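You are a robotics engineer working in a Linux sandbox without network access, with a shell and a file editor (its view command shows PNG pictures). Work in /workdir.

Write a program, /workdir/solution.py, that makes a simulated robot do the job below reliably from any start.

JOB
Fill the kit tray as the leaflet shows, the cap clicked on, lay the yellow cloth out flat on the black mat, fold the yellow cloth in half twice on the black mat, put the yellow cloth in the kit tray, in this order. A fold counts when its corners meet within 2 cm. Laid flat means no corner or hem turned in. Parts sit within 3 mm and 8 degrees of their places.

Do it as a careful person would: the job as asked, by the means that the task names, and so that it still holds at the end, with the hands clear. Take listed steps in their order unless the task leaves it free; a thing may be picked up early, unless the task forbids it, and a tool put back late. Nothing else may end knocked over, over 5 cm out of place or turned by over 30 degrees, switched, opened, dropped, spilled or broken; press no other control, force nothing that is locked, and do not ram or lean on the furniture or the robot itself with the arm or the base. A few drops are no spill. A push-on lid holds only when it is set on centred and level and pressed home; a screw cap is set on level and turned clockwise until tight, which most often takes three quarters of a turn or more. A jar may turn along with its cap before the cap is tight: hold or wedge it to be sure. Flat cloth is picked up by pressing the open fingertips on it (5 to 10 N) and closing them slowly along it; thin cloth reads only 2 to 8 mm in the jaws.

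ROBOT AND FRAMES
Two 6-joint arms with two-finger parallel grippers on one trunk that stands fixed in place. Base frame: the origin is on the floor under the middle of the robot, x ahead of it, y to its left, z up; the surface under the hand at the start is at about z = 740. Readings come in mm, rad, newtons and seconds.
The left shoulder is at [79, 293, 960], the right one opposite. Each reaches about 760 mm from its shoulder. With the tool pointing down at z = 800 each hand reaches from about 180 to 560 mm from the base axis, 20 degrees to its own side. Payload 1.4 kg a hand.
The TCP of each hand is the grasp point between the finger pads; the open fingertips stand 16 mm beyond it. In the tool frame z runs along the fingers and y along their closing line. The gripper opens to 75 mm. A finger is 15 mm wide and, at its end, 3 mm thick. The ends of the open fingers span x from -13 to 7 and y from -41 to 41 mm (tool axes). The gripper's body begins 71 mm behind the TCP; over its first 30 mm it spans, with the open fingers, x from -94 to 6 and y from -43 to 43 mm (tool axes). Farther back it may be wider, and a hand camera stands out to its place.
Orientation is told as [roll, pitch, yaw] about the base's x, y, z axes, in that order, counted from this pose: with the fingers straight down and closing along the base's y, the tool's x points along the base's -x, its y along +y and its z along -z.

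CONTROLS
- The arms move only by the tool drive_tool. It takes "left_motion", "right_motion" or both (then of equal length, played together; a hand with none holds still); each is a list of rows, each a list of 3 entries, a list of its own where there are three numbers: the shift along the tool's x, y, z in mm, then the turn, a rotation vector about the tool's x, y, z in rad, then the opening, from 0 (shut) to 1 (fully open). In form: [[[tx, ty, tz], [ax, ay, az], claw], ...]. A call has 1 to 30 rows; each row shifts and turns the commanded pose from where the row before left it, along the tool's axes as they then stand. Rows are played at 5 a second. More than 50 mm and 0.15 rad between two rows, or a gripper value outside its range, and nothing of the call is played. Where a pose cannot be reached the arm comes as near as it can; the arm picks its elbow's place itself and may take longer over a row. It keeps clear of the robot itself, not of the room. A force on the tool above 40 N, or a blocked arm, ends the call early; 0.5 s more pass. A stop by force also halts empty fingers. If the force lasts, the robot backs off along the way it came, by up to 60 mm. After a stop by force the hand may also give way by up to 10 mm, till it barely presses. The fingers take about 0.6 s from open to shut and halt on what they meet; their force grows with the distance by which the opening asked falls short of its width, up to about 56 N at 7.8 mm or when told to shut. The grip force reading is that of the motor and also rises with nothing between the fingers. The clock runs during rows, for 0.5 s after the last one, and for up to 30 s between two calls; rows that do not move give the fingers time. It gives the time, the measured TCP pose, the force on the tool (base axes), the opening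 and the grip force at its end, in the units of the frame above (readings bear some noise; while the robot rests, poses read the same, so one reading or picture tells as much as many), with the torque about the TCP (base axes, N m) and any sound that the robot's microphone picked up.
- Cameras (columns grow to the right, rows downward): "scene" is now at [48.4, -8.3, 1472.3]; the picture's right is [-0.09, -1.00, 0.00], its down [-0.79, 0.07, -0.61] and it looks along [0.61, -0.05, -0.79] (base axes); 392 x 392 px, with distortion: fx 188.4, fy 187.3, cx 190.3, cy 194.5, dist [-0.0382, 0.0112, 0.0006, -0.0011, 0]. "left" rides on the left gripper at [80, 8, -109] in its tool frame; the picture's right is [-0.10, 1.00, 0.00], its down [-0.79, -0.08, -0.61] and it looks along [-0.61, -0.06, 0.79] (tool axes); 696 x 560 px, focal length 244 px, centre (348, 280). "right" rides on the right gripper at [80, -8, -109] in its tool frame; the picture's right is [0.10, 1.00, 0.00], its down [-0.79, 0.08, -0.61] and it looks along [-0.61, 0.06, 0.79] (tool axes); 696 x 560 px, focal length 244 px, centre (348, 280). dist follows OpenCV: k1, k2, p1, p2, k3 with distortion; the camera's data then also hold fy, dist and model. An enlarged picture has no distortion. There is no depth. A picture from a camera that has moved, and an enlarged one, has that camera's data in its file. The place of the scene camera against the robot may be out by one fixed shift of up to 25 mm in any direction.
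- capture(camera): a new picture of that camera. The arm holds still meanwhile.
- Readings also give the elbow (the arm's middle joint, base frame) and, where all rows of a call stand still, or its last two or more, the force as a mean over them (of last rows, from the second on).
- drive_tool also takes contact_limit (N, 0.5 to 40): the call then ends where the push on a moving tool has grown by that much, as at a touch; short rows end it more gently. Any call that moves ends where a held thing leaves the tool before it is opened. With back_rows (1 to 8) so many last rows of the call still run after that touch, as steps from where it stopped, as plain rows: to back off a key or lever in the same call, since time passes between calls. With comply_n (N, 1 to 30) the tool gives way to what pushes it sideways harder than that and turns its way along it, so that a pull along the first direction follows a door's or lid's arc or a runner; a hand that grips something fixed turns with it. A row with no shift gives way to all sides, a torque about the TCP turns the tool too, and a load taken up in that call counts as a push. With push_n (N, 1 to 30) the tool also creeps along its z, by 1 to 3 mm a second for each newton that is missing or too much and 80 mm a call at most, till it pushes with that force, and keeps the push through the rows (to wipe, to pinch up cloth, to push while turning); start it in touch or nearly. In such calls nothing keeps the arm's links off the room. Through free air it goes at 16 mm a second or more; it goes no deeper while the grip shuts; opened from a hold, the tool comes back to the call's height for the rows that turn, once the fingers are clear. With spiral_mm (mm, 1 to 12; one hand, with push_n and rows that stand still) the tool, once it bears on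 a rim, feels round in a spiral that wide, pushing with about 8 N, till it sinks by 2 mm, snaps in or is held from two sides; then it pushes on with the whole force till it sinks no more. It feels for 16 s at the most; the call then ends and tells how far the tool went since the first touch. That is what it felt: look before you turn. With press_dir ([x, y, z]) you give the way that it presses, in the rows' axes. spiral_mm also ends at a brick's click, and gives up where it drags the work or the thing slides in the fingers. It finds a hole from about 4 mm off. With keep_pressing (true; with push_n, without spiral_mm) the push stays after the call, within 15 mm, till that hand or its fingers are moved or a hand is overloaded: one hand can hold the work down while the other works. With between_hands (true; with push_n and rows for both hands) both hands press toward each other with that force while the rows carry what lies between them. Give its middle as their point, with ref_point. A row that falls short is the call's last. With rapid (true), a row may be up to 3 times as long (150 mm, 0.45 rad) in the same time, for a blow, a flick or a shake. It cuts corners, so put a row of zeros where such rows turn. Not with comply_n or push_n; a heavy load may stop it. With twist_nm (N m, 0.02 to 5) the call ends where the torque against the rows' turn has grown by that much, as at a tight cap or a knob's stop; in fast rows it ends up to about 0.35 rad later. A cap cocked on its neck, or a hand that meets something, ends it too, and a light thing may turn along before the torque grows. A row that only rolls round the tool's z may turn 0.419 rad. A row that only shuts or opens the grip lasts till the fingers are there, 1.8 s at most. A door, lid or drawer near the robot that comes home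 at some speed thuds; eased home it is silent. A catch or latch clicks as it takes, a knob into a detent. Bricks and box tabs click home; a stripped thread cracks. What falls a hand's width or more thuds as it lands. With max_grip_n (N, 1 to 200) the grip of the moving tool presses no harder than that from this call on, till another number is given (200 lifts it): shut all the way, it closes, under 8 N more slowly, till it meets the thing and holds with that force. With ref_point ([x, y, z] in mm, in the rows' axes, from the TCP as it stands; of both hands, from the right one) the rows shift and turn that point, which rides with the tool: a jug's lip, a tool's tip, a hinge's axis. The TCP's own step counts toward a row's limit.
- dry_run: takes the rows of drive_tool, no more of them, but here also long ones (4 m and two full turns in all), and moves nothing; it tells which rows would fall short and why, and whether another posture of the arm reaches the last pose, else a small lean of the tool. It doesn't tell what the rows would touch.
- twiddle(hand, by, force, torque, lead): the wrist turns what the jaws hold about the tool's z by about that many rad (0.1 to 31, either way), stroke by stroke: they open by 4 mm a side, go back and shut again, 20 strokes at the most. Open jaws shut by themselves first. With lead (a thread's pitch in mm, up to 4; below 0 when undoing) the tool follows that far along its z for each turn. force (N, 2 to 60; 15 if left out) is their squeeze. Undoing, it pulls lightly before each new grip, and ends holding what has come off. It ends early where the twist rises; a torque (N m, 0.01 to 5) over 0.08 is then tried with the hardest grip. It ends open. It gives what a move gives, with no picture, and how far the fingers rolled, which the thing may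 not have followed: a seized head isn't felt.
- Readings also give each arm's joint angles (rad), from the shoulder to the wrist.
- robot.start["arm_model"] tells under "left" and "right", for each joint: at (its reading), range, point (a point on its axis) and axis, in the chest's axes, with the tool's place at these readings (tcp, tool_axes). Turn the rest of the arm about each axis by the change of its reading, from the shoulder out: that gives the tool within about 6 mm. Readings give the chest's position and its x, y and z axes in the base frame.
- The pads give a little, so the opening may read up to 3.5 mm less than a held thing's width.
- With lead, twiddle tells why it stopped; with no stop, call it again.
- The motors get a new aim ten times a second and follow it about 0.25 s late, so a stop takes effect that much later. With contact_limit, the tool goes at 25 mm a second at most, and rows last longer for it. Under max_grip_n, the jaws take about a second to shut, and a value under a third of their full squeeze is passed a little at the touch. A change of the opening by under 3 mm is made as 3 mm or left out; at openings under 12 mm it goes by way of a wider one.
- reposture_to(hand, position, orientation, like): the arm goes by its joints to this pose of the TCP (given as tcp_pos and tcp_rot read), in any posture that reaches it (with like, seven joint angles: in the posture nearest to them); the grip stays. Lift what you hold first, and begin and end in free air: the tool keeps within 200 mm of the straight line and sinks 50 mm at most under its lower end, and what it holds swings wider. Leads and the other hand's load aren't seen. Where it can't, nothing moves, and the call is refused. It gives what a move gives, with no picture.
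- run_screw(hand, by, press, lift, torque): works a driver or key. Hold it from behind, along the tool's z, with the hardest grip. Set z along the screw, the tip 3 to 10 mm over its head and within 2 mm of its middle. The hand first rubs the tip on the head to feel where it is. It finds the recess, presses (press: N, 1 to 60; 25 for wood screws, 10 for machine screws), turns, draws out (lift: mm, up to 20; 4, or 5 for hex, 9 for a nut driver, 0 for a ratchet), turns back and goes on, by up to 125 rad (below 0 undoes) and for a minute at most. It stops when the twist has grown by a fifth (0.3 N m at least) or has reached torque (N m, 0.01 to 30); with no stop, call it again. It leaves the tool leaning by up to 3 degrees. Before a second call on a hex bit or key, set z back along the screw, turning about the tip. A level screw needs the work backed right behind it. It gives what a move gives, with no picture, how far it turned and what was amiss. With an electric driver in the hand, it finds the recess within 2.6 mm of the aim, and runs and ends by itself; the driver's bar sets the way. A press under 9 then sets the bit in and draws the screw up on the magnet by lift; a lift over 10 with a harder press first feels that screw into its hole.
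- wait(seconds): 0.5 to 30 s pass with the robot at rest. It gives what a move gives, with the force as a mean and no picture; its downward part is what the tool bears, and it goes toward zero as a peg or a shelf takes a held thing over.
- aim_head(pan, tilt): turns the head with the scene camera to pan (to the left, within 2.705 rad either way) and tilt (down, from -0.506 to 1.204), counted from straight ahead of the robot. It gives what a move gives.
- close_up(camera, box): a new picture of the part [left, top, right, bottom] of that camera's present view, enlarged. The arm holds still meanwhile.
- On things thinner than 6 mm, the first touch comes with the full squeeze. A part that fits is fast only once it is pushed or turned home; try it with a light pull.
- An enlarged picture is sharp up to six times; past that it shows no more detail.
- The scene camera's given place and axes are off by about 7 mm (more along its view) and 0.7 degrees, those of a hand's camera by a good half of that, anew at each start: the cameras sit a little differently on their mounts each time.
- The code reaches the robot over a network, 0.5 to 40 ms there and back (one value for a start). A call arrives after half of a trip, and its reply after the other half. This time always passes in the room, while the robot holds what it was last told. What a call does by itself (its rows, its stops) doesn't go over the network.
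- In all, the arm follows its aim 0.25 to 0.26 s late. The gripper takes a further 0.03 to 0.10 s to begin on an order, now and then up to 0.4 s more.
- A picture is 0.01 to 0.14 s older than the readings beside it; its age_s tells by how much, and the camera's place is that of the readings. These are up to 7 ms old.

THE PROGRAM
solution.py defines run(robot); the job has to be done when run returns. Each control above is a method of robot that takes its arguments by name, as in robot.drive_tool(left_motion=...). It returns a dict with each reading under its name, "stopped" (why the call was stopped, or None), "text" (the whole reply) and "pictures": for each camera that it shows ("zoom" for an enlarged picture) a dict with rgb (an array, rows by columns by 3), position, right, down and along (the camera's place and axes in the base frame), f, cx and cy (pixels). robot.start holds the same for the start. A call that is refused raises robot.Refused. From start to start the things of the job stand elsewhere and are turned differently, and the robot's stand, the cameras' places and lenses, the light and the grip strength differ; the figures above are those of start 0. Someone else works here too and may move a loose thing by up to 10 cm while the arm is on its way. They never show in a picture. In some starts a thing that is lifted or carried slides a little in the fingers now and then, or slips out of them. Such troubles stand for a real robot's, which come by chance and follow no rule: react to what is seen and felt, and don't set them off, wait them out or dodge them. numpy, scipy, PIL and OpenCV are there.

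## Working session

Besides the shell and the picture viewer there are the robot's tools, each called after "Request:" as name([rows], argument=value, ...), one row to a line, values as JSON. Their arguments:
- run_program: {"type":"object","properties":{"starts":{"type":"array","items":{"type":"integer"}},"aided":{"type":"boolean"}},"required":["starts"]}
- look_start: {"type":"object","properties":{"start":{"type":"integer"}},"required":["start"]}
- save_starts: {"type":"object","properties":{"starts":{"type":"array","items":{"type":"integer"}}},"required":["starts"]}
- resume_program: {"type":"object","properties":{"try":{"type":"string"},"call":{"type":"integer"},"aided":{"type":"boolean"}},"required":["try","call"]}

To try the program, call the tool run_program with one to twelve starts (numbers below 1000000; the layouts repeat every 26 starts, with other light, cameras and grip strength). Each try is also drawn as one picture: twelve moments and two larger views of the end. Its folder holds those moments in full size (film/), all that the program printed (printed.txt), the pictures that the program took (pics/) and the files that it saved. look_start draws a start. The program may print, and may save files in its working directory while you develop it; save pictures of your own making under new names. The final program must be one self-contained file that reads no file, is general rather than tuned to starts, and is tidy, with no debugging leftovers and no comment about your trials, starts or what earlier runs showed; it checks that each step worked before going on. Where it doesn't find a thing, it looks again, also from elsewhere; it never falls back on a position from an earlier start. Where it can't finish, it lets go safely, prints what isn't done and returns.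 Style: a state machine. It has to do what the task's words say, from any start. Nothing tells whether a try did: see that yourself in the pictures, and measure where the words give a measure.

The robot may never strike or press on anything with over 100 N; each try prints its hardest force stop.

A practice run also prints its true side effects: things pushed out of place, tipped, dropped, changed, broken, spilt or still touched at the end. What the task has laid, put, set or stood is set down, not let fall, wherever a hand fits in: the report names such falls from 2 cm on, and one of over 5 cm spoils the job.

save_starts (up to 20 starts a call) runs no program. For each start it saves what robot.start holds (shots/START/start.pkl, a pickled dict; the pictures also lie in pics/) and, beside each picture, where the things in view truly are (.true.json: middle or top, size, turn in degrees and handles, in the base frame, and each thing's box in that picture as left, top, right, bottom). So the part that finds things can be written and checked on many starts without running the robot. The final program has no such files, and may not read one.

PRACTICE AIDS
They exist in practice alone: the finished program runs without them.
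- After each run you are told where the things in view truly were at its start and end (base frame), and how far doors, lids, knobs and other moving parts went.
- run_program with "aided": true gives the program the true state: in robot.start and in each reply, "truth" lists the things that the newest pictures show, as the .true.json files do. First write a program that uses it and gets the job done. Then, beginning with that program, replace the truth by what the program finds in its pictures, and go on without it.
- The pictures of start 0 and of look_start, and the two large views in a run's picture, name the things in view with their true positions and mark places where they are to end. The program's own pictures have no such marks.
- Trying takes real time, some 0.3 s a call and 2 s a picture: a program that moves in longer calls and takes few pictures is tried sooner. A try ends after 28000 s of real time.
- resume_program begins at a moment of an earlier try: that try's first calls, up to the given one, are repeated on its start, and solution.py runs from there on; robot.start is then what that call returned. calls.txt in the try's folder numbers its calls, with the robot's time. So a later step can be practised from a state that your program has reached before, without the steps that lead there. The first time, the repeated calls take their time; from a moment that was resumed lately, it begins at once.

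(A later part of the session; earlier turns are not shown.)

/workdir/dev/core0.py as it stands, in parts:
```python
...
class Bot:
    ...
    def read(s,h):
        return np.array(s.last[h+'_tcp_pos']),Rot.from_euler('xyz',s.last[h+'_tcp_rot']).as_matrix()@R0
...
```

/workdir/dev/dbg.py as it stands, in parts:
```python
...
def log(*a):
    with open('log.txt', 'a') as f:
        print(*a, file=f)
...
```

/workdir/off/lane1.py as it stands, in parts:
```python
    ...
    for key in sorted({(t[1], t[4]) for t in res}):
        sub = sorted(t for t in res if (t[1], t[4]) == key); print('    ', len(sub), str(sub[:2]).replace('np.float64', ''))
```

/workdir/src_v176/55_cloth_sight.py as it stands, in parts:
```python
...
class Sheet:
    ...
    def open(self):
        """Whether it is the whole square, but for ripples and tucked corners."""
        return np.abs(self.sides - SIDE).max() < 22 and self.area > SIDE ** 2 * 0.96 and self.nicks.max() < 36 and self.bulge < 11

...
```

```bash
cd /workdir && for s in 169 172 186 178 182 175 199 189 181; do d=runs/177_start$s; echo "== $s"; sed -n '/STATE pack/,$p' $d/log.txt | sed 's/np.float64//g; s/array//g; s/, /,/g' | grep -E "truth|MARK pad" | cut -c1-130 | head -5; done; grep -n "def REL" -A14 dev/f0.py; python3 - <<'P'
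import cv2, numpy as np, glob
ims=[]
for f in ['169/s10','169/s11','186/s10','186/s11','172/s08','172/s09']:
    f=glob.glob('runs/177_start'+f+'*.png')[0]
    ims.append(cv2.resize(cv2.imread(f),(330,330),interpolation=cv2.INTER_AREA))
cv2.imwrite('view/a.png',np.vstack([np.hstack(ims[0::2]),np.hstack(ims[1::2])]))
P
```

```text
== 169
  truth [[-122,146,8],[-103,156,5],[-120,145,1],[-116,151,3]] top 26.0 open 0.27 pairs [8,8,9,14,21,22]
  truth [[-19,165,7],[-2,149,8],[-20,163,1],[-12,161,3]] top 21.0 open 0.27 pairs [6,8,9,16,23,23]
MARK pad call + 663
  truth [[-18,165,10],[-28,153,28],[-27,168,1],[-18,167,3]] top 28.0 open 0.26 pairs [7,9,13,24,30,31]
MARK pad call + 699
== 172
  truth [[-127,139,1],[-106,153,7],[-127,134,11],[-117,147,1]] top 29.0 open 0.27 pairs [11,12,14,19,25,28]
  truth [[-16,157,1],[6,141,9],[-18,155,12],[-5,151,1]] top 23.0 open 0.27 pairs [11,12,17,17,28,28]
MARK pad call + 641
  truth [[177,238,5],[177,232,22],[195,252,16],[187,246,12]] top 32.0 open 0.24 pairs [11,14,18,20,25,28]
  truth [[177,238,5],[177,232,22],[195,252,16],[187,246,12]] top 32.0 open 0.24 pairs [11,14,18,20,25,28]
== 186
  truth [[54,-141,1],[69,-118,3],[64,-140,1],[69,-130,1]] top 22.0 open 0.26 pairs [10,11,12,19,23,28]
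  truth [[97,-91,1],[94,-60,1],[104,-83,1],[102,-73,1]] top 21.0 open 0.27 pairs [10,11,15,19,25,31]
MARK pad call + 526
  truth [[97,-86,1],[87,-49,1],[105,-85,2],[103,-79,1]] top 24.0 open 0.26 pairs [6,8,9,34,38,40]
  truth [[97,-86,1],[87,-49,1],[105,-85,2],[103,-79,1]] top 24.0 open 0.26 pairs [6,8,9,34,38,40]
== 178
  truth [[103,123,4],[112,111,4],[111,123,1],[111,123,3]] top 30.0 open 0.27 pairs [2,8,9,12,12,15]
  truth [[114,89,5],[114,75,6],[120,89,1],[120,89,3]] top 23.0 open 0.28 pairs [2,6,7,14,16,16]
MARK pad call + 488
  truth [[177,234,9],[167,233,10],[179,232,5],[178,232,7]] top 20.0 open 0.27 pairs [2,3,5,10,11,13]
== 182
  truth [[133,132,3],[132,121,5],[143,116,6],[130,128,1]] top 21.0 open 0.27 pairs [5,8,11,12,18,19]
  truth [[130,92,3],[127,80,4],[132,70,5],[126,90,1]] top 17.0 open 0.28 pairs [5,10,11,12,21,22]
MARK pad call + 493
  truth [[196,236,6],[187,232,9],[189,245,10],[189,234,5]] top 23.0 open 0.26 pairs [5,7,10,12,12,13]
== 175
  truth [[-114,149,12],[-107,155,19],[-123,137,4],[-119,146,4]] top 21.0 open 0.27 pairs [9,10,11,17,21,28]
  truth [[-114,149,12],[-107,155,19],[-123,137,4],[-119,146,4]] top 21.0 open 0.27 pairs [9,10,11,17,21,28]
  truth [[-4,-23,9],[-9,-22,20],[13,-31,4],[4,-30,4]] top 20.0 open 0.27 pairs [9,12,12,20,22,29]
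MARK pad call + 598
  truth [[65,191,13],[62,196,22],[73,194,5],[69,194,7]] top 38.0 open 0.24 pairs [4,8,11,12,17,20]
== 199
  truth [[126,-91,9],[133,-87,3],[133,-90,1],[133,-80,8]] top 25.0 open 0.27 pairs [4,9,10,11,12,13]
  truth [[122,-60,9],[126,-55,3],[127,-57,1],[123,-43,7]] top 20.0 open 0.27 pairs [3,9,10,13,16,17]
MARK pad call + 435
  truth [[71,344,13],[69,342,8],[70,345,6],[65,327,10]] top 29.0 open 0.25 pairs [4,6,7,16,18,19]
== 189
  truth [[110,111,8],[107,128,1],[109,128,3],[101,119,4]] top 21.0 open 0.27 pairs [3,11,12,13,18,19]
  truth [[119,55,9],[126,75,1],[128,74,3],[119,67,4]] top 22.0 open 0.28 pairs [3,11,11,13,22,23]
MARK pad call + 608
  truth [[166,228,11],[186,233,5],[188,231,7],[172,229,10]] top 28.0 open 0.26 pairs [3,6,15,16,21,23]
== 181
  truth [[-117,153,4],[-112,153,5],[-116,153,5],[-105,158,8]] top 20.0 open 0.27 pairs [2,4,5,10,13,14]
  truth [[-117,153,4],[-112,153,5],[-116,153,5],[-105,158,8]] top 20.0 open 0.27 pairs [2,4,5,10,13,14]
  truth [[16,-29,1],[15,-25,3],[16,-28,4],[6,-19,7]] top 17.0 open 0.28 pairs [3,3,5,11,13,15]
  truth [[19,-54,1],[17,-51,2],[19,-53,3],[8,-44,6]] top 16.0 open 0.28 pairs [2,3,4,12,14,16]
  truth [[18,-74,1],[16,-71,3],[18,-74,4],[8,-64,7]] top 16.0 open 0.28 pairs [3,4,5,11,14,15]
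56:def REL(name, plan):
57-    C = CLOTH(show=False); h = plan.hem
58-    if C is None: return
59-    f = lambda p, o: [int(round(v)) for v in ((p[:2] - o) @ h.inward, (p[:2] - o) @ h.along, p[2] - 740)]
60-    if name in ('laid', 'slip') and G.get('plan') is not plan: G['plan'] = plan; G['order'] = np.argsort(norm(C[:, :2] - h.loose))
61-    C = C[G['order']]; o = h.opposite if name in ('down', 'out') else h.loose; tip = jaw_tip(plan.arm)
62-    log('   ', name, 'near', f(C[0], o), f(C[1], o), 'far', f(C[2], h.opposite), f(C[3], h.opposite), 'tip', f(tip, o), 'max', round(max(norm(a - b) for a in C for b in C)))
63-    if G.get('film2'): FILM2(name, plan)
64-def FILM2(name, plan):
65-    rig = G['job'].rig; v = rig.hand_zoom(plan.arm, np.vstack([at(jaw_tip(plan.arm)[:2] + box_corners([45, 45]), h) for h in (0, 30)])); G['k'] = G.get('k', 0) + 1
66-    cv2.imwrite(f"s{G.get('n', 0):02d}z{G['k']:02d}_{name}.png", v.rgb[..., ::-1].astype(np.uint8))
67-def MARK(name, **things):
68-    class P(pickle.Pickler):
69-        def persistent_id(s, o):
70-            if isinstance(o, Spy): return 'robot'
```

View /workdir/view/a.png

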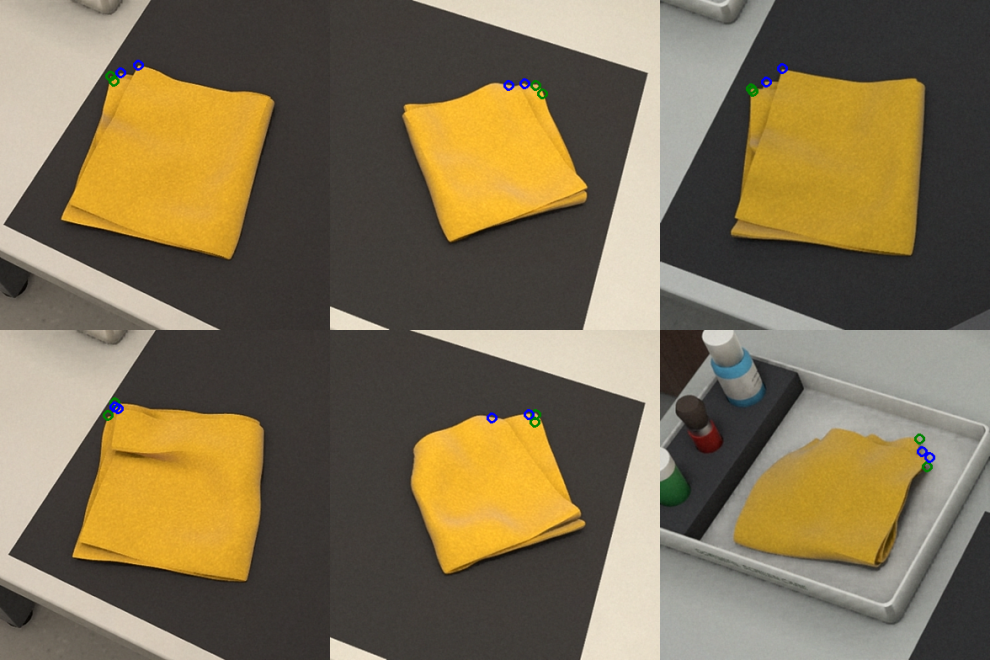

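```bash
cd /workdir && cat off/stages.py | head -40; for s in 169 172 175 178 181 182 186 189 199; do d=runs/177_start$s; echo "== $s"; grep -E "^ +(pinned|slip|down|out) near|nearby|  far \[|true flaps|   halve" $d/log.txt | head -9 | sed 's/np.float64//g; s/array//g; s/, /,/g; s/tip.*max/max/; s/ \+/ /g' | tr '\n' ';' | cut -c1-700; echo; done
```

```text
import glob,re,sys,numpy as np
for d in sorted(glob.glob('/workdir/runs/*_start*')):
    r=int(d.split('/')[-1].split('_')[0])
    if r<int(sys.argv[1]): continue
    try: L=open(d+'/log.txt').read().split('\n')
    except: continue
    st='';rec={};fl=[]
    for l in L:
        w=l.split()
        if not w: continue
        if w[0]=='STATE': st=w[1]
        if w[0]=='halve': rec={'arm':w[-3][0]}; fl=[]
        if w[0]=='flaps': fl.append('/'.join(str(round(float(x))) for x in re.findall(r'\d+\.\d*',l.split('gap')[0])))
        if st in('quarter','halve') and w[0] in('slip','down','out','laid','swivel','pinned') and 'near' in l:
            v=np.array([eval(x) for x in re.findall(r'\[.*?\]',l)]); rec[w[0]]=v
            if w[0]=='out':
                # top layer minus bottom layer
                s=rec['slip']; k=int(s[1,2]>s[0,2]); g=lambda n:'%4d%4d'%tuple((rec[n][k]-rec[n][1-k])[:2])
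                print(d.split('/')[-1].replace('_start','/').ljust(8),rec['arm'],' '.join(fl).ljust(16),'laid',g('laid'),'|swivel',g('swivel'),'|slip',g('slip'),'z',s[k,2],s[1-k,2],'|down',g('down'),'|out',g('out'),'|',w[-1])
== 169
 halve [134. 102.] [0.81 0.58] right turn -0.2; true flaps [[-20.0,108.0],[-28.0,-108.0]]; true flaps [[-18.0,108.0],[-22.0,-108.0]]; pinned near [3,3,1] [-5,0,1] far [1,7,3] [6,-2,1] max 261; nearby [ 6.8 10.5]; slip near [4,2,5] [-3,1,13] far [1,7,3] [5,-3,1] max 259; far [2.5 2. ]; down near [-7,8,13] [-2,4,15] far [5,3,3] [7,-4,1] max 22; out near [-7,10,5] [10,-3,8] far [5,3,3] [7,-4,1] max 22;

== 172
 halve [135. 100.] [0.82 0.57] right turn -0.2; true flaps [[-19.0,111.0],[-21.0,-107.0]]; true flaps [[-19.0,108.0],[-23.0,-110.0]]; pinned near [-3,-2,1] [5,2,1] far [1,-2,1] [10,-10,1] max 262; nearby [ 6.5 11.8]; slip near [-2,-1,14] [4,2,3] far [1,-2,1] [10,-10,1] max 262; far [ 5. -5.8]; down near [3,-6,14] [-8,3,20] far [9,-5,1] [16,-14,1] max 35; out near [14,-18,11] [-3,4,7] far [7,-4,1] [14,-13,1] max 28;

== 175
 halve [134. 102.] [0.83 0.55] right turn -0.2; true flaps [[-21.0,105.0],[-22.0,-111.0]]; true flaps [[-18.0,109.0],[-18.0,-108.0]]; pinned near [0,3,1] [-3,2,3] far [1,2,3] [6,-5,3] max 259; nearby [ 0. 12.]; slip near [1,6,6] [-2,6,14] far [1,2,3] [5,-6,3] max 257; far [ 2.2 -1.8]; down near [-5,8,16] [-3,4,16] far [6,-2,5] [10,-10,4] max 26; out near [-3,8,19] [3,1,12] far [7,-3,4] [9,-12,4] max 28;

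== 178
 halve [ 97. -128.] [ 1. -0.05] right turn 0.0; true flaps [[-15.0,107.0],[-19.0,-109.0]]; true flaps [[-17.0,108.0],[-18.0,-111.0]]; pinned near [-7,1,3] [-5,-7,1] far [-2,3,3] [-2,3,1] max 255; nearby [8.8 8. ]; slip near [-3,2,14] [-2,-4,9] far [-2,3,3] [-2,3,1] max 252; far [-4.5 1.2]; down near [-12,3,15] [-12,3,17] far [1,3,3] [1,3,1] max 21; out near [1,-6,4] [-11,4,4] far [1,2,3] [1,2,1] max 15;

== 181
 halve [136. 96.] [0.84 0.54] right turn -0.2; true flaps [[-23.0,104.0],[-20.0,-114.0]]; true flaps [[-25.0,105.0],[-22.0,-110.0]]; pinned near [0,-1,1] [-5,-3,2] far [-2,2,12] [4,-1,12] max 260; nearby [12. 9.8]; slip near [2,0,10] [-3,0,17] far [-2,2,12] [4,-1,12] max 257; far [0.8 1.5]; down near [-6,5,18] [1,-2,20] far [5,0,3] [9,-2,3] max 22; out near [-1,6,7] [8,-2,5] far [5,-1,4] [10,-3,4] max 14;

== 182
 halve [ 122. -126.] [ 1. -0.01] right turn 0.0; true flaps [[-16.0,99.0],[-17.0,-113.0]]; true flaps [[-22.0,112.0],[-18.0,-110.0]]; pinned near [0,2,1] [2,6,1] far [1,7,1] [5,10,3] max 255; nearby [4.2 8. ]; slip near [0,7,4] [1,4,5] far [1,7,1] [5,10,3] max 255; far [0. 4.]; down near [-9,16,11] [-11,6,9] far [4,6,1] [8,9,4] max 20; out near [-8,19,6] [-3,8,5] far [4,6,1] [8,9,3] max 19;

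== 186
 halve [ 61. 126.] [1. 0.01] left turn 0.0; true flaps [[-17.0,113.0],[-11.0,-109.0]]; true flaps [[-32.0,92.0],[-23.0,-106.0]]; pinned near [-4,3,16] [11,-9,13] far [-2,6,1] [10,-8,1] max 265; nearby [ 9.2 12. ]; slip near [-1,3,21] [9,2,11] far [-2,6,1] [10,-8,1] max 262; far [4. 1.5]; down near [10,-23,7] [-3,-5,3] far [5,5,1] [16,-10,1] max 29; out near [16,-1,1] [-6,4,3] far [6,4,1] [17,-11,1] max 28;

== 189
 halve [ 105. -124.] [1. 0.02] right turn 0.0; true flaps [[-14.0,110.0],[-22.0,-105.0]]; true flaps [[-17.0,114.0],[-18.0,-108.0]]; pinned near [-3,-2,2] [-1,-5,1] far [-1,10,3] [0,6,2] max 253; nearby [5.2 7. ]; slip near [-4,-6,14] [-1,-5,8] far [-1,10,3] [0,6,2] max 254; far [-3. 5.]; down near [-12,-2,15] [-13,5,14] far [1,8,4] [1,6,3] max 20; out near [-7,0,4] [-15,9,8] far [2,8,3] [2,6,1] max 19;

== 199
 halve [ 78. 156.] [0.98 0.19] left turn 0.2; true flaps [[-22.0,110.0],[-21.0,-106.0]]; true flaps [[-15.0,111.0],[-15.0,-109.0]]; pinned near [-6,-2,1] [-8,0,3] far [-5,7,3] [-1,7,1] max 257; nearby [ 0. -11.]; slip near [-2,2,3] [-6,1,8] far [-5,7,3] [-1,7,1] max 255; far [-4.2 3.8]; down near [-11,11,12] [-8,4,17] far [-1,6,4] [2,6,1] max 19; out near [-8,9,8] [1,0,9] far [-1,7,3] [2,7,1] max 13;
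```

```bash
cd /workdir && cat src/60_cloth_moves.py; sed -n 1,55p dev/f0.py | cut -c1-260
```

```text
# ---------------------------------------------------------------- handling cloth

PINCH_GAP = 50.0
APART = 22.0                                # the least gap between the two arms


def crowding(gaps):
    """What it costs that the two arms come this near each other."""
    return np.where(gaps > APART, np.clip((APART + 35 - gaps) / 50, 0, 1) ** 2, np.inf)


def tcp_for(tips, axes):
    """The TCP that puts the lowest point of the shut fingertips at tips."""
    return tips - axes @ [-3.0, 0.0, TIP] + UP * 10 * np.abs(axes[..., 2, :1])


def cheapest_pair(options):
    """The cost and the numbers of the cheapest among one or two arms' (costs, balls) that keep them apart, or None."""
    if min(len(costs) for costs, _ in options) == 0:
        return None
    if len(options) == 1:
        return options[0][0].min(), [options[0][0].argmin()]
    for count, enough in ((1, 0.02), (14, 0.3), (50, np.inf)):
        few = [np.argsort(costs)[np.unique((np.linspace(0, 1, count) ** 3 * (len(costs) - 1)).astype(int))] for costs, _ in options]
        (first, (ones, radii)), (second, (others, _)) = options
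        gaps = ball_gap((ones[few[0], None], radii), (others[None, few[1]], radii))
        sums = first[few[0], None] + second[few[1]] + crowding(gaps.reshape(*gaps.shape[:2], -1).min(-1))
        if sums.min() - first.min() - second.min() < enough:
            return sums.min(), [numbers[i] for numbers, i in zip(few, np.unravel_index(sums.argmin(), sums.shape))]
    return None


class ClothHands:
    """Pinches cloth and carries it along paths of the fingertips."""

    TURN, TILT, ROLL = grid(np.arange(-4, 5) * 0.2, np.arange(-9, 13) * 0.1, np.arange(-4, 5) * 0.24)
    SWIVELS = Rotation.from_euler("ZXY", np.stack([TURN, ROLL, -TILT], -1)).as_matrix()

    def __init__(self, rig, bench):
        self.rig, self.bench = rig, bench
        self.yaw, self.axes, self.bite = {}, {}, {}
        self.holding, self.untouched = set(), False

    def tip(self, arm):
        position, axes = arm.goal
        return position - tcp_for(np.zeros(3), axes)

    def can_touch(self, arm, spots, axes, opening, room=0.12):
        """For any number of spots and axes, whether the fingers can come down on the bench there and touch nothing else."""
        rig, positions = self.rig, tcp_for(at(spots), axes)
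        good = rig.allows(arm, positions, axes, room, 10) & rig.allows(arm, positions + UP * 58, axes, room, 10)
        good[good] = rig.clearance(positions[good], axes[good], skim=40, gap=opening) > 6
        return good

    def postures(self, arm, xy, closing, leeway, senses):
        """The costs, yaws and axes of the ways to pinch at xy with the jaws shutting along the line closing."""
        out = heading(xy - arm.base)
        offs = np.arange(-int(leeway / 0.1), int(leeway / 0.1) + 1) * 0.1
        yaws = heading(closing) + np.concatenate([offs + sense * np.pi / 2 for sense in senses])
        yaw, tilt = grid(out + wrap(yaws - out), np.arange(-0.5, 0.96, 0.05))
        axes = hand_axes(yaw, tilt)
        good = self.can_touch(arm, xy, axes, PINCH_GAP)
        for shift in (25, -15):
            good &= self.rig.allows(arm, tcp_for(at(xy + towards(out) * shift, 50), axes), axes)
        cost = 0.5 * np.abs(tilt) + 0.1 * (yaw - out) ** 2 + 4 * (towards(yaw) @ closing) ** 2
        return cost[good], yaw[good], axes[good]

    def plan(self, spots, closings, leeway=0.0, senses=None):
        """The cost and each hand's (yaw, axes) for pinching at {arm: xy}, or None.

        A hand that is named in senses must face to that side of its closing line."""
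        ways = {arm: self.postures(arm, xy, closings[arm], leeway, [senses[arm]] if arm in (senses or ()) else [1, -1])
                for arm, xy in spots.items()}
        best = cheapest_pair([(cost, arm.balls(tcp_for(at(spots[arm]), axes), axes)) for arm, (cost, _, axes) in ways.items()])
        return best and (best[0], {arm: (ways[arm][1][i], ways[arm][2][i]) for arm, i in zip(ways, best[1])})

    def pose(self, arm, xy, height):
        return tcp_for(at(xy, height), self.axes[arm]), self.axes[arm]

    def slide(self, strokes, push, gaps=None, rows=7, others=None):
        """Press the fingertips on the bench and draw them along {arm: (from, to)} while the jaws go through gaps."""
        paths = dict(others or {})
        for arm, (start, end) in strokes.items():
            touches = self.rig.joint_path(arm, [self.pose(arm, xy, 2) for xy in np.linspace(start, end, rows + 1)])
            paths[arm] = [q + arm.give(q, -UP * push) for q in touches]
        claws = None if gaps is None else dict.fromkeys(strokes, np.linspace(*gaps, rows + 1) / FULL_GAP)
        return self.rig.play(paths, claws)

    def shove_plan(self, tracks, turn):
        """The cost and the hands' axes for drawing fingertips along {arm: points} while they turn, or None.

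        A hand that does it alone has its jaws open, so both of its fingertips must be level."""
        options, ways = [], {}
        for arm, points in tracks.items():
            out = np.arctan2(*(points - arm.base).T[::-1])
            swing, tilt = grid(np.arange(-6, 7) * 0.3, np.arange(0, 0.91, 0.15))
            axes = hand_axes(out.mean() + swing[:, None] + turn * np.linspace(-0.5, 0.5, len(points)), tilt[:, None],
                             out if len(tracks) == 2 else None)
            good = self.can_touch(arm, points, axes, 0 if len(tracks) == 2 else 64).all(1)
            ways[arm], some = axes[good], [0, len(points) // 2, -1]
            balls = arm.balls(tcp_for(at(points), axes[good])[:, some], axes[good][:, some])
            options.append(((0.5 * tilt + 0.1 * swing ** 2)[good], balls))
        best = cheapest_pair(options)
        return best and (best[0], {arm: ways[arm][i] for arm, i in zip(ways, best[1])})

    def shove(self, tracks, axes, push=4.0):
        """Press the fingertips on the cloth and draw it along {arm: points}."""
        rig, starts = self.rig, {arm: points[0] for arm, points in tracks.items()}
        self.approach(starts, {arm: (0, axes[arm][0]) for arm in tracks}, 0 if len(tracks) == 2 else 64)
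        self.hover(starts, 16)
        rig.settle(*starts, within=2.5)
        self.hover(starts, 2, step=6)
        self.slide({arm: (xy, xy) for arm, xy in starts.items()}, push, rows=1)
        aims = {arm: points[-1] for arm, points in tracks.items()}
        ends = {arm: aims[arm] + self.touch(arm) - starts[arm] for arm in tracks}
        touches = {arm: rig.joint_path(arm, zip(tcp_for(at(tracks[arm], 2), axes[arm]), axes[arm])) for arm in tracks}
        rig.play({arm: [q + arm.give(q, -UP * push) for q in touches[arm]] for arm in tracks})
        self.axes = {arm: axes[arm][-1] for arm in tracks}
        for _ in range(3):
            strokes = {arm: (xy, xy + ends[arm] - self.touch(arm)) for arm, xy in aims.items()}
            if max(norm(end - start) for start, end in strokes.values()) < 2:
                break
            self.slide(strokes, push, rows=1)
            aims = {arm: end for arm, (_, end) in strokes.items()}
        self.rise({arm: self.touch(arm) for arm in tracks})

    def rise(self, spots):
        """Stop pressing at {arm: xy} and lift the hands off the cloth."""
        self.hover(spots, 4, step=50)
        self.rig.play({arm: np.linspace(arm.aim, self.rig.raised(arm, arm.aim, 45), 5)[1:] for arm in spots})

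    def touch(self, arm):
        """Where over the bench the fingertips are."""
        position, axes = arm.pose
        return (position - tcp_for(np.zeros(3), axes))[:2]

    def hover(self, spots, height, **options):
        self.follow({arm: [self.pose(arm, xy, height)] for arm, xy in spots.items()}, **options)

    def follow(self, goals, **options):
        if not self.rig.move(goals, **options):
            raise Trouble("a hand was stopped on its way: " + str(self.rig.reply["stopped"]))

    def adopt(self, ways):
        for arm, way in ways.items():
            self.yaw[arm], self.axes[arm] = way

    def approach(self, spots, ways, opening, waiting=None):
        """Swing the hands to over {arm: xy}, while another may go to wait at the joint readings {arm: q}."""
        self.adopt(ways)
        goals = {arm: self.rig.joint_path(arm, [self.pose(arm, xy, 60)])[0] for arm, xy in spots.items()} | (waiting or {})
        self.rig.swing(goals, claws=dict.fromkeys(goals, opening / FULL_GAP))
        untouched, self.untouched = self.untouched, False
        if untouched and not self.bench.cloth_unmoved():
            raise Trouble("the cloth has been moved")

    def pinch(self, spots, opening, push=6.0, slack=None):
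        """Pinch the cloth at {arm: xy}, while a hand that holds it already gives way by {arm: shift}; True if all hold it."""
        rig, still = self.rig, {arm: (xy, xy) for arm, xy in spots.items()}
        self.hover(spots, 16, claws=dict.fromkeys(spots, opening / FULL_GAP))
        rig.settle(*spots, within=2.5)
        self.hover(spots, 2, step=6)
        self.slide(still, push, rows=2)
        self.holding |= set(spots)
        others = {arm: rig.joint_path(arm, [(arm.goal[0] + shift * min(i / 5, 1), arm.goal[1]) for i in range(1, 9)])
                  for arm, shift in (slack or {}).items()}
        if not self.slide(still, push, (opening, 0), others=others):
            rig.sync(*spots)
            self.slide(still, push, (0, 0), 4)
        self.hover(spots, 8, claws=dict.fromkeys(spots, 0))
        return self.holds(*spots)

    def best_pinch(self, arm, near, outward, opening, give):
        """The spot and the (yaw, axes) that pinch the cloth the farthest outward, as the hand's camera shows it; or None."""
        rig, other, options = self.rig, self.rig.other(arm), []
        turns, tilt = np.array([0, -0.3, 0.3, -0.6, 0.6]), np.arcsin(-self.axes[arm][2, 0])
        rests = [other.balls(other.goal[0] + shift, other.goal[1]) for shift in (0, give)]
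        for turn, spots in zip(turns, pinch_spots(rig.hand_view(arm), near, outward, towards(self.yaw[arm] + turns + np.pi / 2), opening)):
            index, change = grid(np.arange(len(spots)), np.arange(-3, 4) * 0.12)
            spots, axes = spots[index], hand_axes(self.yaw[arm] + turn, np.clip(tilt + change, -0.5, 1.0))
            good = self.can_touch(arm, spots, axes, opening, 0.05) & (rig.mat.local(spots)[:, 0] > -MAT_HALF[0] - 3)
            for height, rest in itertools.product((0, 55), rests):
                good[good] = ball_gap(arm.balls(tcp_for(at(spots[good], height), axes[good]), axes[good]), rest) > APART - 6
            merits = spots @ outward - 25 * abs(turn) - 8 * np.abs(change)
            options += [(merits[i], spots[i], (self.yaw[arm] + turn, axes[i])) for i in np.flatnonzero(good)]
        return max(options, key=lambda option: option[0])[1:] if options else None

    def take(self, arm, near, outward, opening, give=np.zeros(3), within=np.inf):
        """Pinch the point of the cloth that juts outward, within so much of where the hand hovers; True if it holds.

        The other hand gives way by so much meanwhile."""
        for _ in range(3):
            found = self.best_pinch(arm, near, outward, opening, give)
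            if found is None or norm(found[0] - near) > within:
                log('   no spot', arm.name, found and (found[0] - near).round())
                return False
            log('   take', arm.name, (found[0] - near).round(), round(found[1][0] - self.yaw[arm], 2))
            near, (self.yaw[arm], self.axes[arm]) = found
            self.hover({arm: near}, 50, claws={arm: opening / FULL_GAP})
            if self.pinch({arm: near}, opening, slack={self.rig.other(arm): give} if give.any() else None):
                self.bite[arm] = opening
                return True
            opening, give = opening + 10, np.zeros(3)
            self.hover({arm: near}, 55, claws={arm: opening / FULL_GAP})
            self.holding.discard(arm)
        return False

    def spread(self, outward, opening=PINCH_GAP):
        """Let go by undoing the pinch: press on the cloth and draw the outer fingers along {arm: outward}."""
        self.axes = {arm: arm.goal[1] for arm in outward}
        spots = {arm: self.tip(arm)[:2] for arm in outward}
        ends = {}
        for arm, axes in self.axes.items():
            ends[arm] = spots[arm] + axes[:2, 1] * np.sign(axes[:2, 1] @ outward[arm]) * (opening / 2 + 5)
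        self.hover(spots, 2, step=6)
        self.slide({arm: (xy, xy) for arm, xy in spots.items()}, 4, rows=2)
        self.slide({arm: (spots[arm], ends[arm]) for arm in spots}, 4, (0, opening + 8))
        self.holding -= set(spots)
        self.rise(ends)

    def holds(self, *arms):
        return all(0.5 < arm.gap < 25 for arm in arms)

    def carry_axes(self, arm, tip, turn, last, level=False, trail=None):
        """The hand's possible axes with its fingertips at tip, what they cost in twist of the cloth, and the arm's balls."""
        axes = rot_z(self.yaw[arm] + turn) @ self.SWIVELS @ rot_z(-self.yaw[arm]) @ self.axes[arm]
        cost = self.TURN ** 2 + 0.5 * self.TILT ** 2 + 0.5 * self.ROLL ** 2
        if level and last:
            cost = np.where(self.ROLL == 0, cost + 8 * self.TURN ** 2, np.inf)
        if trail is not None:
            lean = self.ROLL * (left_of(towards(self.yaw[arm] + turn)) @ trail)
            cost = cost + 30 * (self.TURN ** 2 + self.TILT ** 2) + (0.75 - lean) * (0.5 + 4 * last)
        good = cost < np.inf
        good[good] = self.rig.allows(arm, tcp_for(tip, axes[good]), axes[good], 0.16, 13)
        for side, height in itertools.product((-28, 28), (2, 50)) if level and last else ():
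            good[good] = self.rig.allows(arm, tcp_for(at(tip[:2] + axes[good, :2, 1] * side, height), axes[good]), axes[good], 0.05, 8)
        return axes[good], cost[good], arm.balls(tcp_for(tip, axes[good]), axes[good])

    def carry_cost(self, paths, turns, **ending):
        """What it costs to take the hands, turned by turns, along {arm: points}; inf if they cannot go there."""
        stations, total = list(zip(*paths.values())), 0.0
        for i, turn in reversed(list(enumerate(np.broadcast_to(turns, len(stations))))):
            best = cheapest_pair([self.carry_axes(arm, tip, turn, i == len(stations) - 1, **ending)[1:]
                                  for arm, tip in zip(paths, stations[i])])
            if best is None:
                return np.inf
            total += best[0] / len(stations)
        return total

    def carry(self, paths, turn=0.0, step=20.0, **ending):
        """Take the fingertips along {arm: points} while the hands turn.

        Level ends with both fingertips equally high; with trail, the fingers lean that way to lay the ridge over."""
        points = np.array([[self.tip(arm)] + list(path) for arm, path in paths.items()])
        way = np.r_[0, np.cumsum(norm(np.diff(points, axis=1)).max(0) + 1e-6)]
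        marks = np.concatenate([np.linspace(a, b, int((b - a) / 50) + 2)[1:] for a, b in zip(way, way[1:])])
        tips = np.array([[np.interp(marks, way, values) for values in path.T] for path in points]).transpose(2, 0, 1)
        options, choices = [], []
        for mark, station in zip(marks, tips):
            options.append([self.carry_axes(arm, tip, turn * mark / way[-1], mark == marks[-1], **ending) for arm, tip in zip(paths, station)])
            best = cheapest_pair([option[1:] for option in options[-1]])
            if best is None:
                raise Trouble(f"the cloth cannot be carried to {np.round(station.mean(0))}")
            choices.append(best[1])
        goals = {}
        for k, arm in enumerate(paths):
            before, total, backs = arm.goal[1][None], np.zeros(1), []
            for option, choice in zip(options, choices):
                axes, cost, balls = option[k]
                if len(paths) == 2:
                    centres, radii = option[1 - k][2]
                    cost = cost + np.minimum(crowding(ball_gap(balls, (centres[choice[1 - k]], radii))), 100)
                sums = total + 4 * (3 - axes.reshape(-1, 9) @ before.reshape(-1, 9).T)
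                before, total = axes, sums.min(1) + cost
                backs.append(sums.argmin(1))
            index, goals[arm] = total.argmin(), []
            for station, option, choice, back in list(zip(tips, options, choices, backs))[::-1]:
                choice[k], axes, index = index, option[k][0][index], back[index]
                goals[arm].insert(0, (tcp_for(station[k], axes), axes))
            self.yaw[arm], self.axes[arm] = self.yaw[arm] + turn, rot_z(turn) @ self.axes[arm]
        self.follow(goals, step=step)

    def withdraw(self, *arms):
        """Let go of a ridge that lies on its side: open a little and draw the fingers back."""
        self.rig.grip(dict.fromkeys(arms, 0.25), 3)
        self.holding -= set(arms)
        backs = {arm: (arm.goal[0] - arm.goal[1][:, 2] * 30, arm.goal[1]) for arm in arms}
        self.rig.move({arm: [back, (back[0] + UP * 50, back[1])] for arm, back in backs.items()}, step=10)

    def lower(self, arms):
        """Bring the hands that hold the cloth down to the bench, over the mat if they can get there; True if they did."""
        mat = self.rig.mat
        for within in (60, 0, np.inf):
            tips = np.array([self.tip(arm) for arm in arms])
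            if tips[:, 2].max() < TABLE_Z + 40:
                return True
            offset = at(mat.world(np.clip(mat.local(tips.mean(0)), -within, within)), 25) - tips.mean(0)
            with contextlib.suppress(Trouble):
                self.carry({arm: [tip + offset * [1, 1, 0], tip + offset] for arm, tip in zip(arms, tips)})
                return True
        return False

    def let_go(self):
        """Set the cloth down; if two hands cannot do that, one of them leaves it to the other."""
        while self.holding:
            arms = [arm for arm in self.rig.arms if arm in self.holding]
            arms = arms if self.lower(arms) else arms[:1]
            self.rig.grip(dict.fromkeys(arms, 0.6), 5)
            self.holding -= set(arms)
            self.rig.park(*arms)
def CLOTH(name='', show=True):
    T = G['x'].robot.capture(camera='scene').get('truth'); rig = G['job'].rig
    if not T: return
    if thing(T, 'black mat', 'top') and 'W0' not in G: G['W0'] = [t for t in T if t['name'] == 'black mat']
    if 'W0' in G: G['W'] = truth_frame(rig, G['W0'])
    c = thing(T, 'yellow cloth')
    if c is None or 'W' not in G: return log(name, 'no cloth')
    C = G['W'](c['own_corners']); G['open'] = c['lies_open']
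    if show: log(name, np.c_[rig.mat.local(C), C[:, 2] - 740].round().astype(int).tolist(), 'top', c['top_z'] - 740, 'open', c['lies_open'], 'pairs', np.sort([norm(C[i] - C[j]) for i in range(4) for j in range(i)]).round().astype(int).tolist())
    return C
def SHOW(sheet, corners=(), plan=None, name=''):
    v = G['view']; C = CLOTH('  truth'); G['n'] = G.get('n', 0) + 1; M = G['job'].rig.mat
    im = v.rgb[..., ::-1].astype(np.uint8).copy(); px = lambda p: tuple(int(k) for k in v.project(p))
    for i, c in enumerate(() if C is None else C): cv2.circle(im, px(c), 5, (255, 0, 0) if i % 2 else (0, 130, 0), 2)
    for c in corners: cv2.putText(im, str(int(c.belief * 10)), px(at(c.xy + c.inward * 16, 3)), 0, .55, (0, 0, 200), 2)
    if plan: cv2.arrowedLine(im, px(at(plan[0].right.xy, 3)), px(at(plan[0].left.xy, 3)), (255, 255, 255), 1, tipLength=.05)
    cv2.imwrite(f"s{G['n']:02d}_{name}{G.get('open', '')}.png", im)
    if 'peek' in G: cv2.imwrite(f"p{G['n']:02d}.png", G.pop('peek').rgb[..., ::-1].astype(np.uint8))
    pickle.dump(dict(outline=sheet.outline, view=vdump(v), C=C, mat=(M.xy, M.yaw), hints=G['job'].cloth.hints), open(f"d{G['n']:02d}.pkl", 'wb'))
    log(f"#{G['n']} call", G['x'].robot.n + G.get('call0', 0), 'area', round(sheet.area), 'sides', sheet.sides.round(), 'diag', sheet.diagonals.round(), 'nicks', sheet.nicks.round(1), 'bulge', round(sheet.bulge, 1), *(['worth', round(plan[0].worth, 2), 'hem', 
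    if G['n'] > G.get('max', 99) + 6 * (name != 'flatten') or G.get('once') and (G['job'].troubles or name in G['once']) or G['job'].rig.reply['clock'] > G.get('tmax', 1e9): raise SystemExit
def resumed(robot):
    import glob
    n = start_no(); f = sorted(glob.glob(f'/workdir/runs/*_start{n}/state.pkl'))[-1]
    if not os.path.exists(f'/workdir/shots/{n}'): os.symlink(f'/workdir/shots/{n % 26}', f'/workdir/shots/{n}')
    job = Job.__new__(Job); job.rig, d = load_state(robot, f); job.troubles, job.clearings, job.halvings, job.widest, job.towed = 0, 0, 0, 0.0, False; job.begin(G.get('state', 'flatten')); job.facing = G.get('facing'); job.home = job.stand = None; rig = job.ri
    B = job.bench = Bench(rig); job.parts, job.cloth = PartHands(rig, B), FoldHands(rig, B); B.tray = Tray(*d['tray'])
    for p in PARTS: B.put(p, B.seat(p))
    return job
@guard
def run(robot):
    robot = Spy(robot)
    class x: pass
    x.robot = robot; G['x'] = x; P = eval('dict(' + open('/workdir/dev/params.txt').read() + ')'); G.update(P)
    if robot.start['clock'] > 1 and P.get('mark'):
        import glob
        job, things = UNMARK(robot, sorted(glob.glob(f"/workdir/runs/*_start{start_no()}/mark_{P['mark']}.pkl"))[-1]); go(job, **things)
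    elif robot.start['clock'] > 1:
        job = G['job'] = resumed(robot); job.run(P.get('state', 'flatten'))
    else:
        job = G['job'] = Job(robot); flatten = job.flatten; snap = SNAP
        globals()['SNAP'] = globals()['TRUTH'] = lambda *a: None
        def first():
            save_state(job.rig, 'state.pkl', tray=(job.bench.tray.xy, job.bench.tray.yaw), calls=robot.n); log('PARTS DONE at call', robot.n); job.flatten = flatten
            return 'flatten'
        survey = job.survey
        def limited():
            if job.rig.reply['clock'] > (G.get('tmax', 1e9) + 300 if G['n'] else G.get('pmax', 1e9)): raise SystemExit
            return survey()
        job.flatten = first; job.survey = limited; G['n'] = 0; job.run()
def FILM(name, pts=None):
    rig = G['job'].rig; v = rig.scene_view(np.vstack([at(rig.mat.world(box_corners(MAT_HALF + 10)), h) for h in (0, 120)]) if pts is None else pts); C = CLOTH(name); G['k'] = G.get('k', 0) + 1
    im = v.rgb[..., ::-1].astype(np.uint8).copy()
    for i, c in enumerate(() if C is None else C): cv2.circle(im, tuple(int(k) for k in v.project(c)), 5, (255, 0, 0) if i % 2 else (0, 130, 0), 2)
    cv2.imwrite(f"s{G.get('n', 0):02d}z{G['k']:02d}_{name.strip()}.png", im)
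```

```bash
cd /workdir && grep -n "def FLAPS" -A7 dev/f0.py | cut -c1-330; grep -n "def HUNG" -A7 dev/f0.py | cut -c1-330; cat > off/first.py <<'P'
import glob,re,sys,numpy as np
rows=[]
for d in sorted(glob.glob('/workdir/runs/*_start*')):
    r=int(d.split('/')[-1].split('_')[0])
    if r<int(sys.argv[1]): continue
    try: L=open(d+'/log.txt').read().replace('np.float64','').split('\n')
    except: continue
    st='';rec=None
    for l in L:
        w=l.split()
        if not w: continue
        if w[0]=='STATE': st=w[1]
        if w[0]=='halve': rec={'arm':w[-3],'fl':{},'tf':{},'turn':float(w[-1])}
        if rec is None: continue
        if w[0]=='flaps': last=w[1]; rec['fl'][last]=[float(x) for x in re.findall(r'\d+\.\d*|nan',l.split('gap')[0])]
        if w[0]=='true': rec['tf'][last]=eval(l.split('flaps')[1])
        if w[0]=='lean': rec['lean']={a:(b,c) for a,b,c in eval(l.split('lean')[1])}
        if st in('quarter','halve') and w[0] in('slip','down','out','laid','swivel','pinned') and 'near' in l:
            v=np.array([eval(x) for x in re.findall(r'\[.*?\]',l)]); rec[w[0]]=v
            if w[0]=='out':
                s=rec['slip']; ch=(rec['out'][1]-rec['out'][0]-(s[1]-s[0])*[-1,1,0])[:2]
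                k=int(ch@[7,-12]>0)
                p=rec['pinned']; near=(p[k]-p[1-k])[:2]; f=(p[3]-p[2]).astype(float)
                j=int(f[0]*near[0]/12+np.clip(f[2],-2,2)>0); far=(p[2+j]-p[3-j])[:2]
                a=rec['arm']; o='left' if a=='right' else 'right'; ln=rec.get('lean',{a:(np.nan,)*2,o:(np.nan,)*2})
                fl=lambda h:'/'.join('%3.0f'%x for x in rec['fl'].get(h,[np.nan]*2)[:2])
                O=rec['out']; fm=(O[2]+O[3])/2
                print(d.split('/')[-1].replace('_start','/').ljust(8),a[0],'%4.1f'%rec['turn'],fl(a),fl(o),'lean %5.2f%6.2f |%5.2f%6.2f'%(*ln[a],*ln[o]),'near%4d%4d'%tuple(near),'far%4d%4d'%tuple(far),'z',*p[:4,2],'| chg%4d%4d'%tuple(ch*(2*k-1)),'outer%4d%4d'%tuple((O[1-k]-fm)[:2]),'|',w[-1])
P
python3 off/first.py 169
```

```text
95:def FLAPS(arm, inward):
96-    C = CLOTH(show=False)
97-    if C is None: return
98-    L = (C[:, :2] - G['job'].cloth.touch(arm)) @ np.c_[inward, left_of(inward)]; L = L[np.argsort(L[:, 0])[:2]]
99-    log('      true flaps', L[np.argsort(-L[:, 1])].round().tolist())
100-def HUNG(plan):
101-    C = CLOTH(show=False); h = plan.hem; H = G['job'].cloth
102-    if C is None: return
100:def HUNG(plan):
101-    C = CLOTH(show=False); h = plan.hem; H = G['job'].cloth
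102-    if C is None: return
103-    out = []
104-    for arm in (plan.arm, G['job'].rig.other(plan.arm)):
105-        tip = arm.pose[0] - tcp_for(np.zeros(3), arm.pose[1]); L = (C - tip) @ np.c_[np.r_[h.inward, 0], np.r_[h.along, 0], UP]; L = L[np.argsort(np.abs(L[:, 0]))[:2]]
106-        out.append(L[np.argsort(L[:, 1])].round().astype(int).tolist())
107-    log('    hang', out, 'tip z', round(tip[2] - 740))
169/43   l  0.2 nan/nan nan/nan lean  0.46  0.05 | 0.77 -0.34 near  -1   3 far   1   1 z 1 2 1 2 | chg   4  -8 outer  -1   6 | 9
170/41   r  0.2 nan/nan nan/nan lean  0.65  0.15 | 0.66 -0.10 near  -9  -1 far -13  18 z 6 6 1 4 | chg   4  -5 outer -16  19 | 36
170/98   r  0.4 nan/nan nan/nan lean  0.82 -0.05 | 0.79 -0.25 near   3   3 far  12  13 z 1 1 8 5 | chg   9  -6 outer   8  14 | 27
173/111  r  0.2 106/114 114/112 lean  0.82 -0.05 | 0.64 -0.25 near   0   6 far   8  32 z 3 1 1 2 | chg   8 -10 outer   3  24 | 42
173/114  r  0.0 111/112 114/109 lean  0.65  0.15 | 0.82 -0.10 near   3   2 far   1  23 z 1 2 1 1 | chg   6  -5 outer  -3  14 | 25
173/121  l  0.2 112/110 110/112 lean  0.46  0.05 | 0.77 -0.34 near  -1  10 far  -3   1 z 2 1 2 1 | chg   4  -7 outer   6   0 | 15
173/124  r  0.4 110/112 110/113 lean  0.82 -0.10 | 0.78 -0.30 near  -4   2 far  -9   6 z 1 2 4 1 | chg   5  -5 outer   3   6 | 15
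173/127  r  0.2  98/ 86  94/ 92 lean  0.82 -0.10 | 0.72 -0.48 near -25 -35 far -28   6 z 11 1 1 3 | chg   4 -13 outer  -3   5 | 54
173/128  r -0.2 111/114 116/116 lean  0.82 -0.05 | 0.64 -0.25 near  -5  -1 far  -7   5 z 1 3 6 1 | chg  10 -10 outer  -8   9 | 19
174/112  r  0.0 110/114 114/102 lean  0.66  0.00 | 0.78 -0.30 near   4   0 far   0  -1 z 5 4 3 1 | chg   8  -8 outer   4   5 | 10
174/131  l  0.0 110/ 90  98/ 93 lean  0.46  0.05 | 0.45 -0.25 near   5  13 far   5  -1 z 2 1 2 5 | chg   8 -12 outer -16  -7 | 20
174/133  r -0.2 110/115 101/100 lean  0.82 -0.05 | 0.23 -0.30 near  -3   4 far   0  -2 z 2 1 1 6 | chg   7 -13 outer  -6   0 | 17
174/137  r  0.0 109/112 116/110 lean  0.66  0.05 | 0.64 -0.25 near   8   2 far   3   4 z 2 1 1 3 | chg   5  -3 outer  15   0 | 20
174/140  r  0.0 115/112 114/116 lean  0.66  0.10 | 0.81 -0.15 near   4   5 far   5  -1 z 2 1 1 1 | chg  11 -10 outer   0   0 | 13
174/147  l  0.2 110/112 112/110 lean  0.46  0.05 | 0.65 -0.20 near  -2   8 far  -1   1 z 3 1 2 1 | chg   6 -10 outer   5  -4 | 18
174/150  r  0.4 109/114 114/ 96 lean  0.82 -0.05 | 0.79 -0.25 near  -5   3 far  -4   4 z 1 3 2 1 | chg   3 -10 outer  -6   8 | 12
175/158  l  0.0 110/108 110/114 lean  0.46  0.15 | 0.46 -0.10 near  -2   4 far  -2   5 z 1 6 1 1 | chg   9 -15 outer -12   2 | 19
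175/160  l  0.0 113/110 110/ 93 lean  0.65  0.15 | 0.66 -0.10 near  10   8 far  17 -11 z 3 3 11 5 | chg  14 -12 outer   0  10 | 17
175/161  r -0.2 107/ 88 112/114 lean  0.82 -0.05 | 0.23 -0.25 near -15 -19 far -17   6 z 2 1 3 3 | chg   6  -8 outer   5  -2 | 44
175/171  r  0.2 109/118 116/ 80 lean  0.66  0.00 | 0.62 -0.34 near   9   4 far   4   3 z 2 1 5 7 | chg   7  -6 outer  -1   8 | 10
175/172  r -0.2 113/112 111/114 lean  0.62  0.34 | 0.00 -0.10 near -10   5 far  -9  10 z 1 3 2 1 | chg   9 -13 outer  -8   0 | 23
175/175  r -0.2 110/108 107/ 98 lean  0.82 -0.05 | 0.45 -0.25 near  -5   4 far  -8   5 z 1 2 1 2 | chg  12 -15 outer   0   0 | 30
175/178  r  0.0 110/114 110/116 lean  0.66  0.10 | 0.65 -0.15 near  -1   2 far  -3   1 z 4 2 4 1 | chg   6  -9 outer  12  -4 | 24
175/179  r  0.0 110/112 106/107 lean  0.82 -0.05 | 0.79 -0.25 near  -1   4 far  -6  -4 z 2 1 3 1 | chg   3  -5 outer   2   3 | 10
175/181  r -0.2 110/100 112/ 86 lean  0.82 -0.05 | 0.23 -0.25 near -26 -32 far -37  21 z 1 2 1 1 | chg   7 -14 outer   8  -1 | 72
177/169  r -0.2 114/106 112/117 lean  0.82 -0.05 | 0.45 -0.25 near  -8  -3 far  -5   9 z 1 1 3 1 | chg  10 -12 outer -13  10 | 22
177/172  r -0.2 115/112 112/112 lean  0.61  0.39 | 0.00 -0.10 near  -8  -4 far  -9   8 z 1 1 1 1 | chg  11 -19 outer -13  12 | 28
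177/175  r -0.2 116/108 114/114 lean  0.82 -0.10 | 0.44 -0.30 near  -3  -1 far  -5   7 z 1 3 3 3 | chg   3  -7 outer -11  15 | 28
177/178  r  0.0 116/108 114/114 lean  0.66  0.10 | 0.65 -0.15 near  -2   8 far   0   0 z 3 1 3 1 | chg  11 -16 outer -12   2 | 15
177/181  r -0.2 116/110 115/112 lean  0.82 -0.05 | 0.23 -0.25 near  -5  -2 far  -6   3 z 1 2 12 12 | chg   4  -8 outer  -8   8 | 14
177/182  r  0.0 114/100 112/114 lean  0.65  0.15 | 0.82 -0.10 near   2   4 far   4   3 z 1 1 1 3 | chg   6  -8 outer -14  11 | 19
177/186  l  0.0 116/114 110/102 lean  0.65  0.15 | 0.66 -0.10 near -15  12 far -12  14 z 16 13 1 1 | chg  12  -6 outer -17   7 | 28
177/189  r  0.0 112/111 118/112 lean  0.66  0.05 | 0.64 -0.25 near  -2   3 far  -1   4 z 2 1 3 2 | chg   5  -8 outer -17   2 | 19
177/199  l  0.2 112/109 113/114 lean  0.46  0.05 | 0.77 -0.34 near  -2   2 far  -4   0 z 1 3 3 1 | chg   5  -8 outer  -8   2 | 13
```

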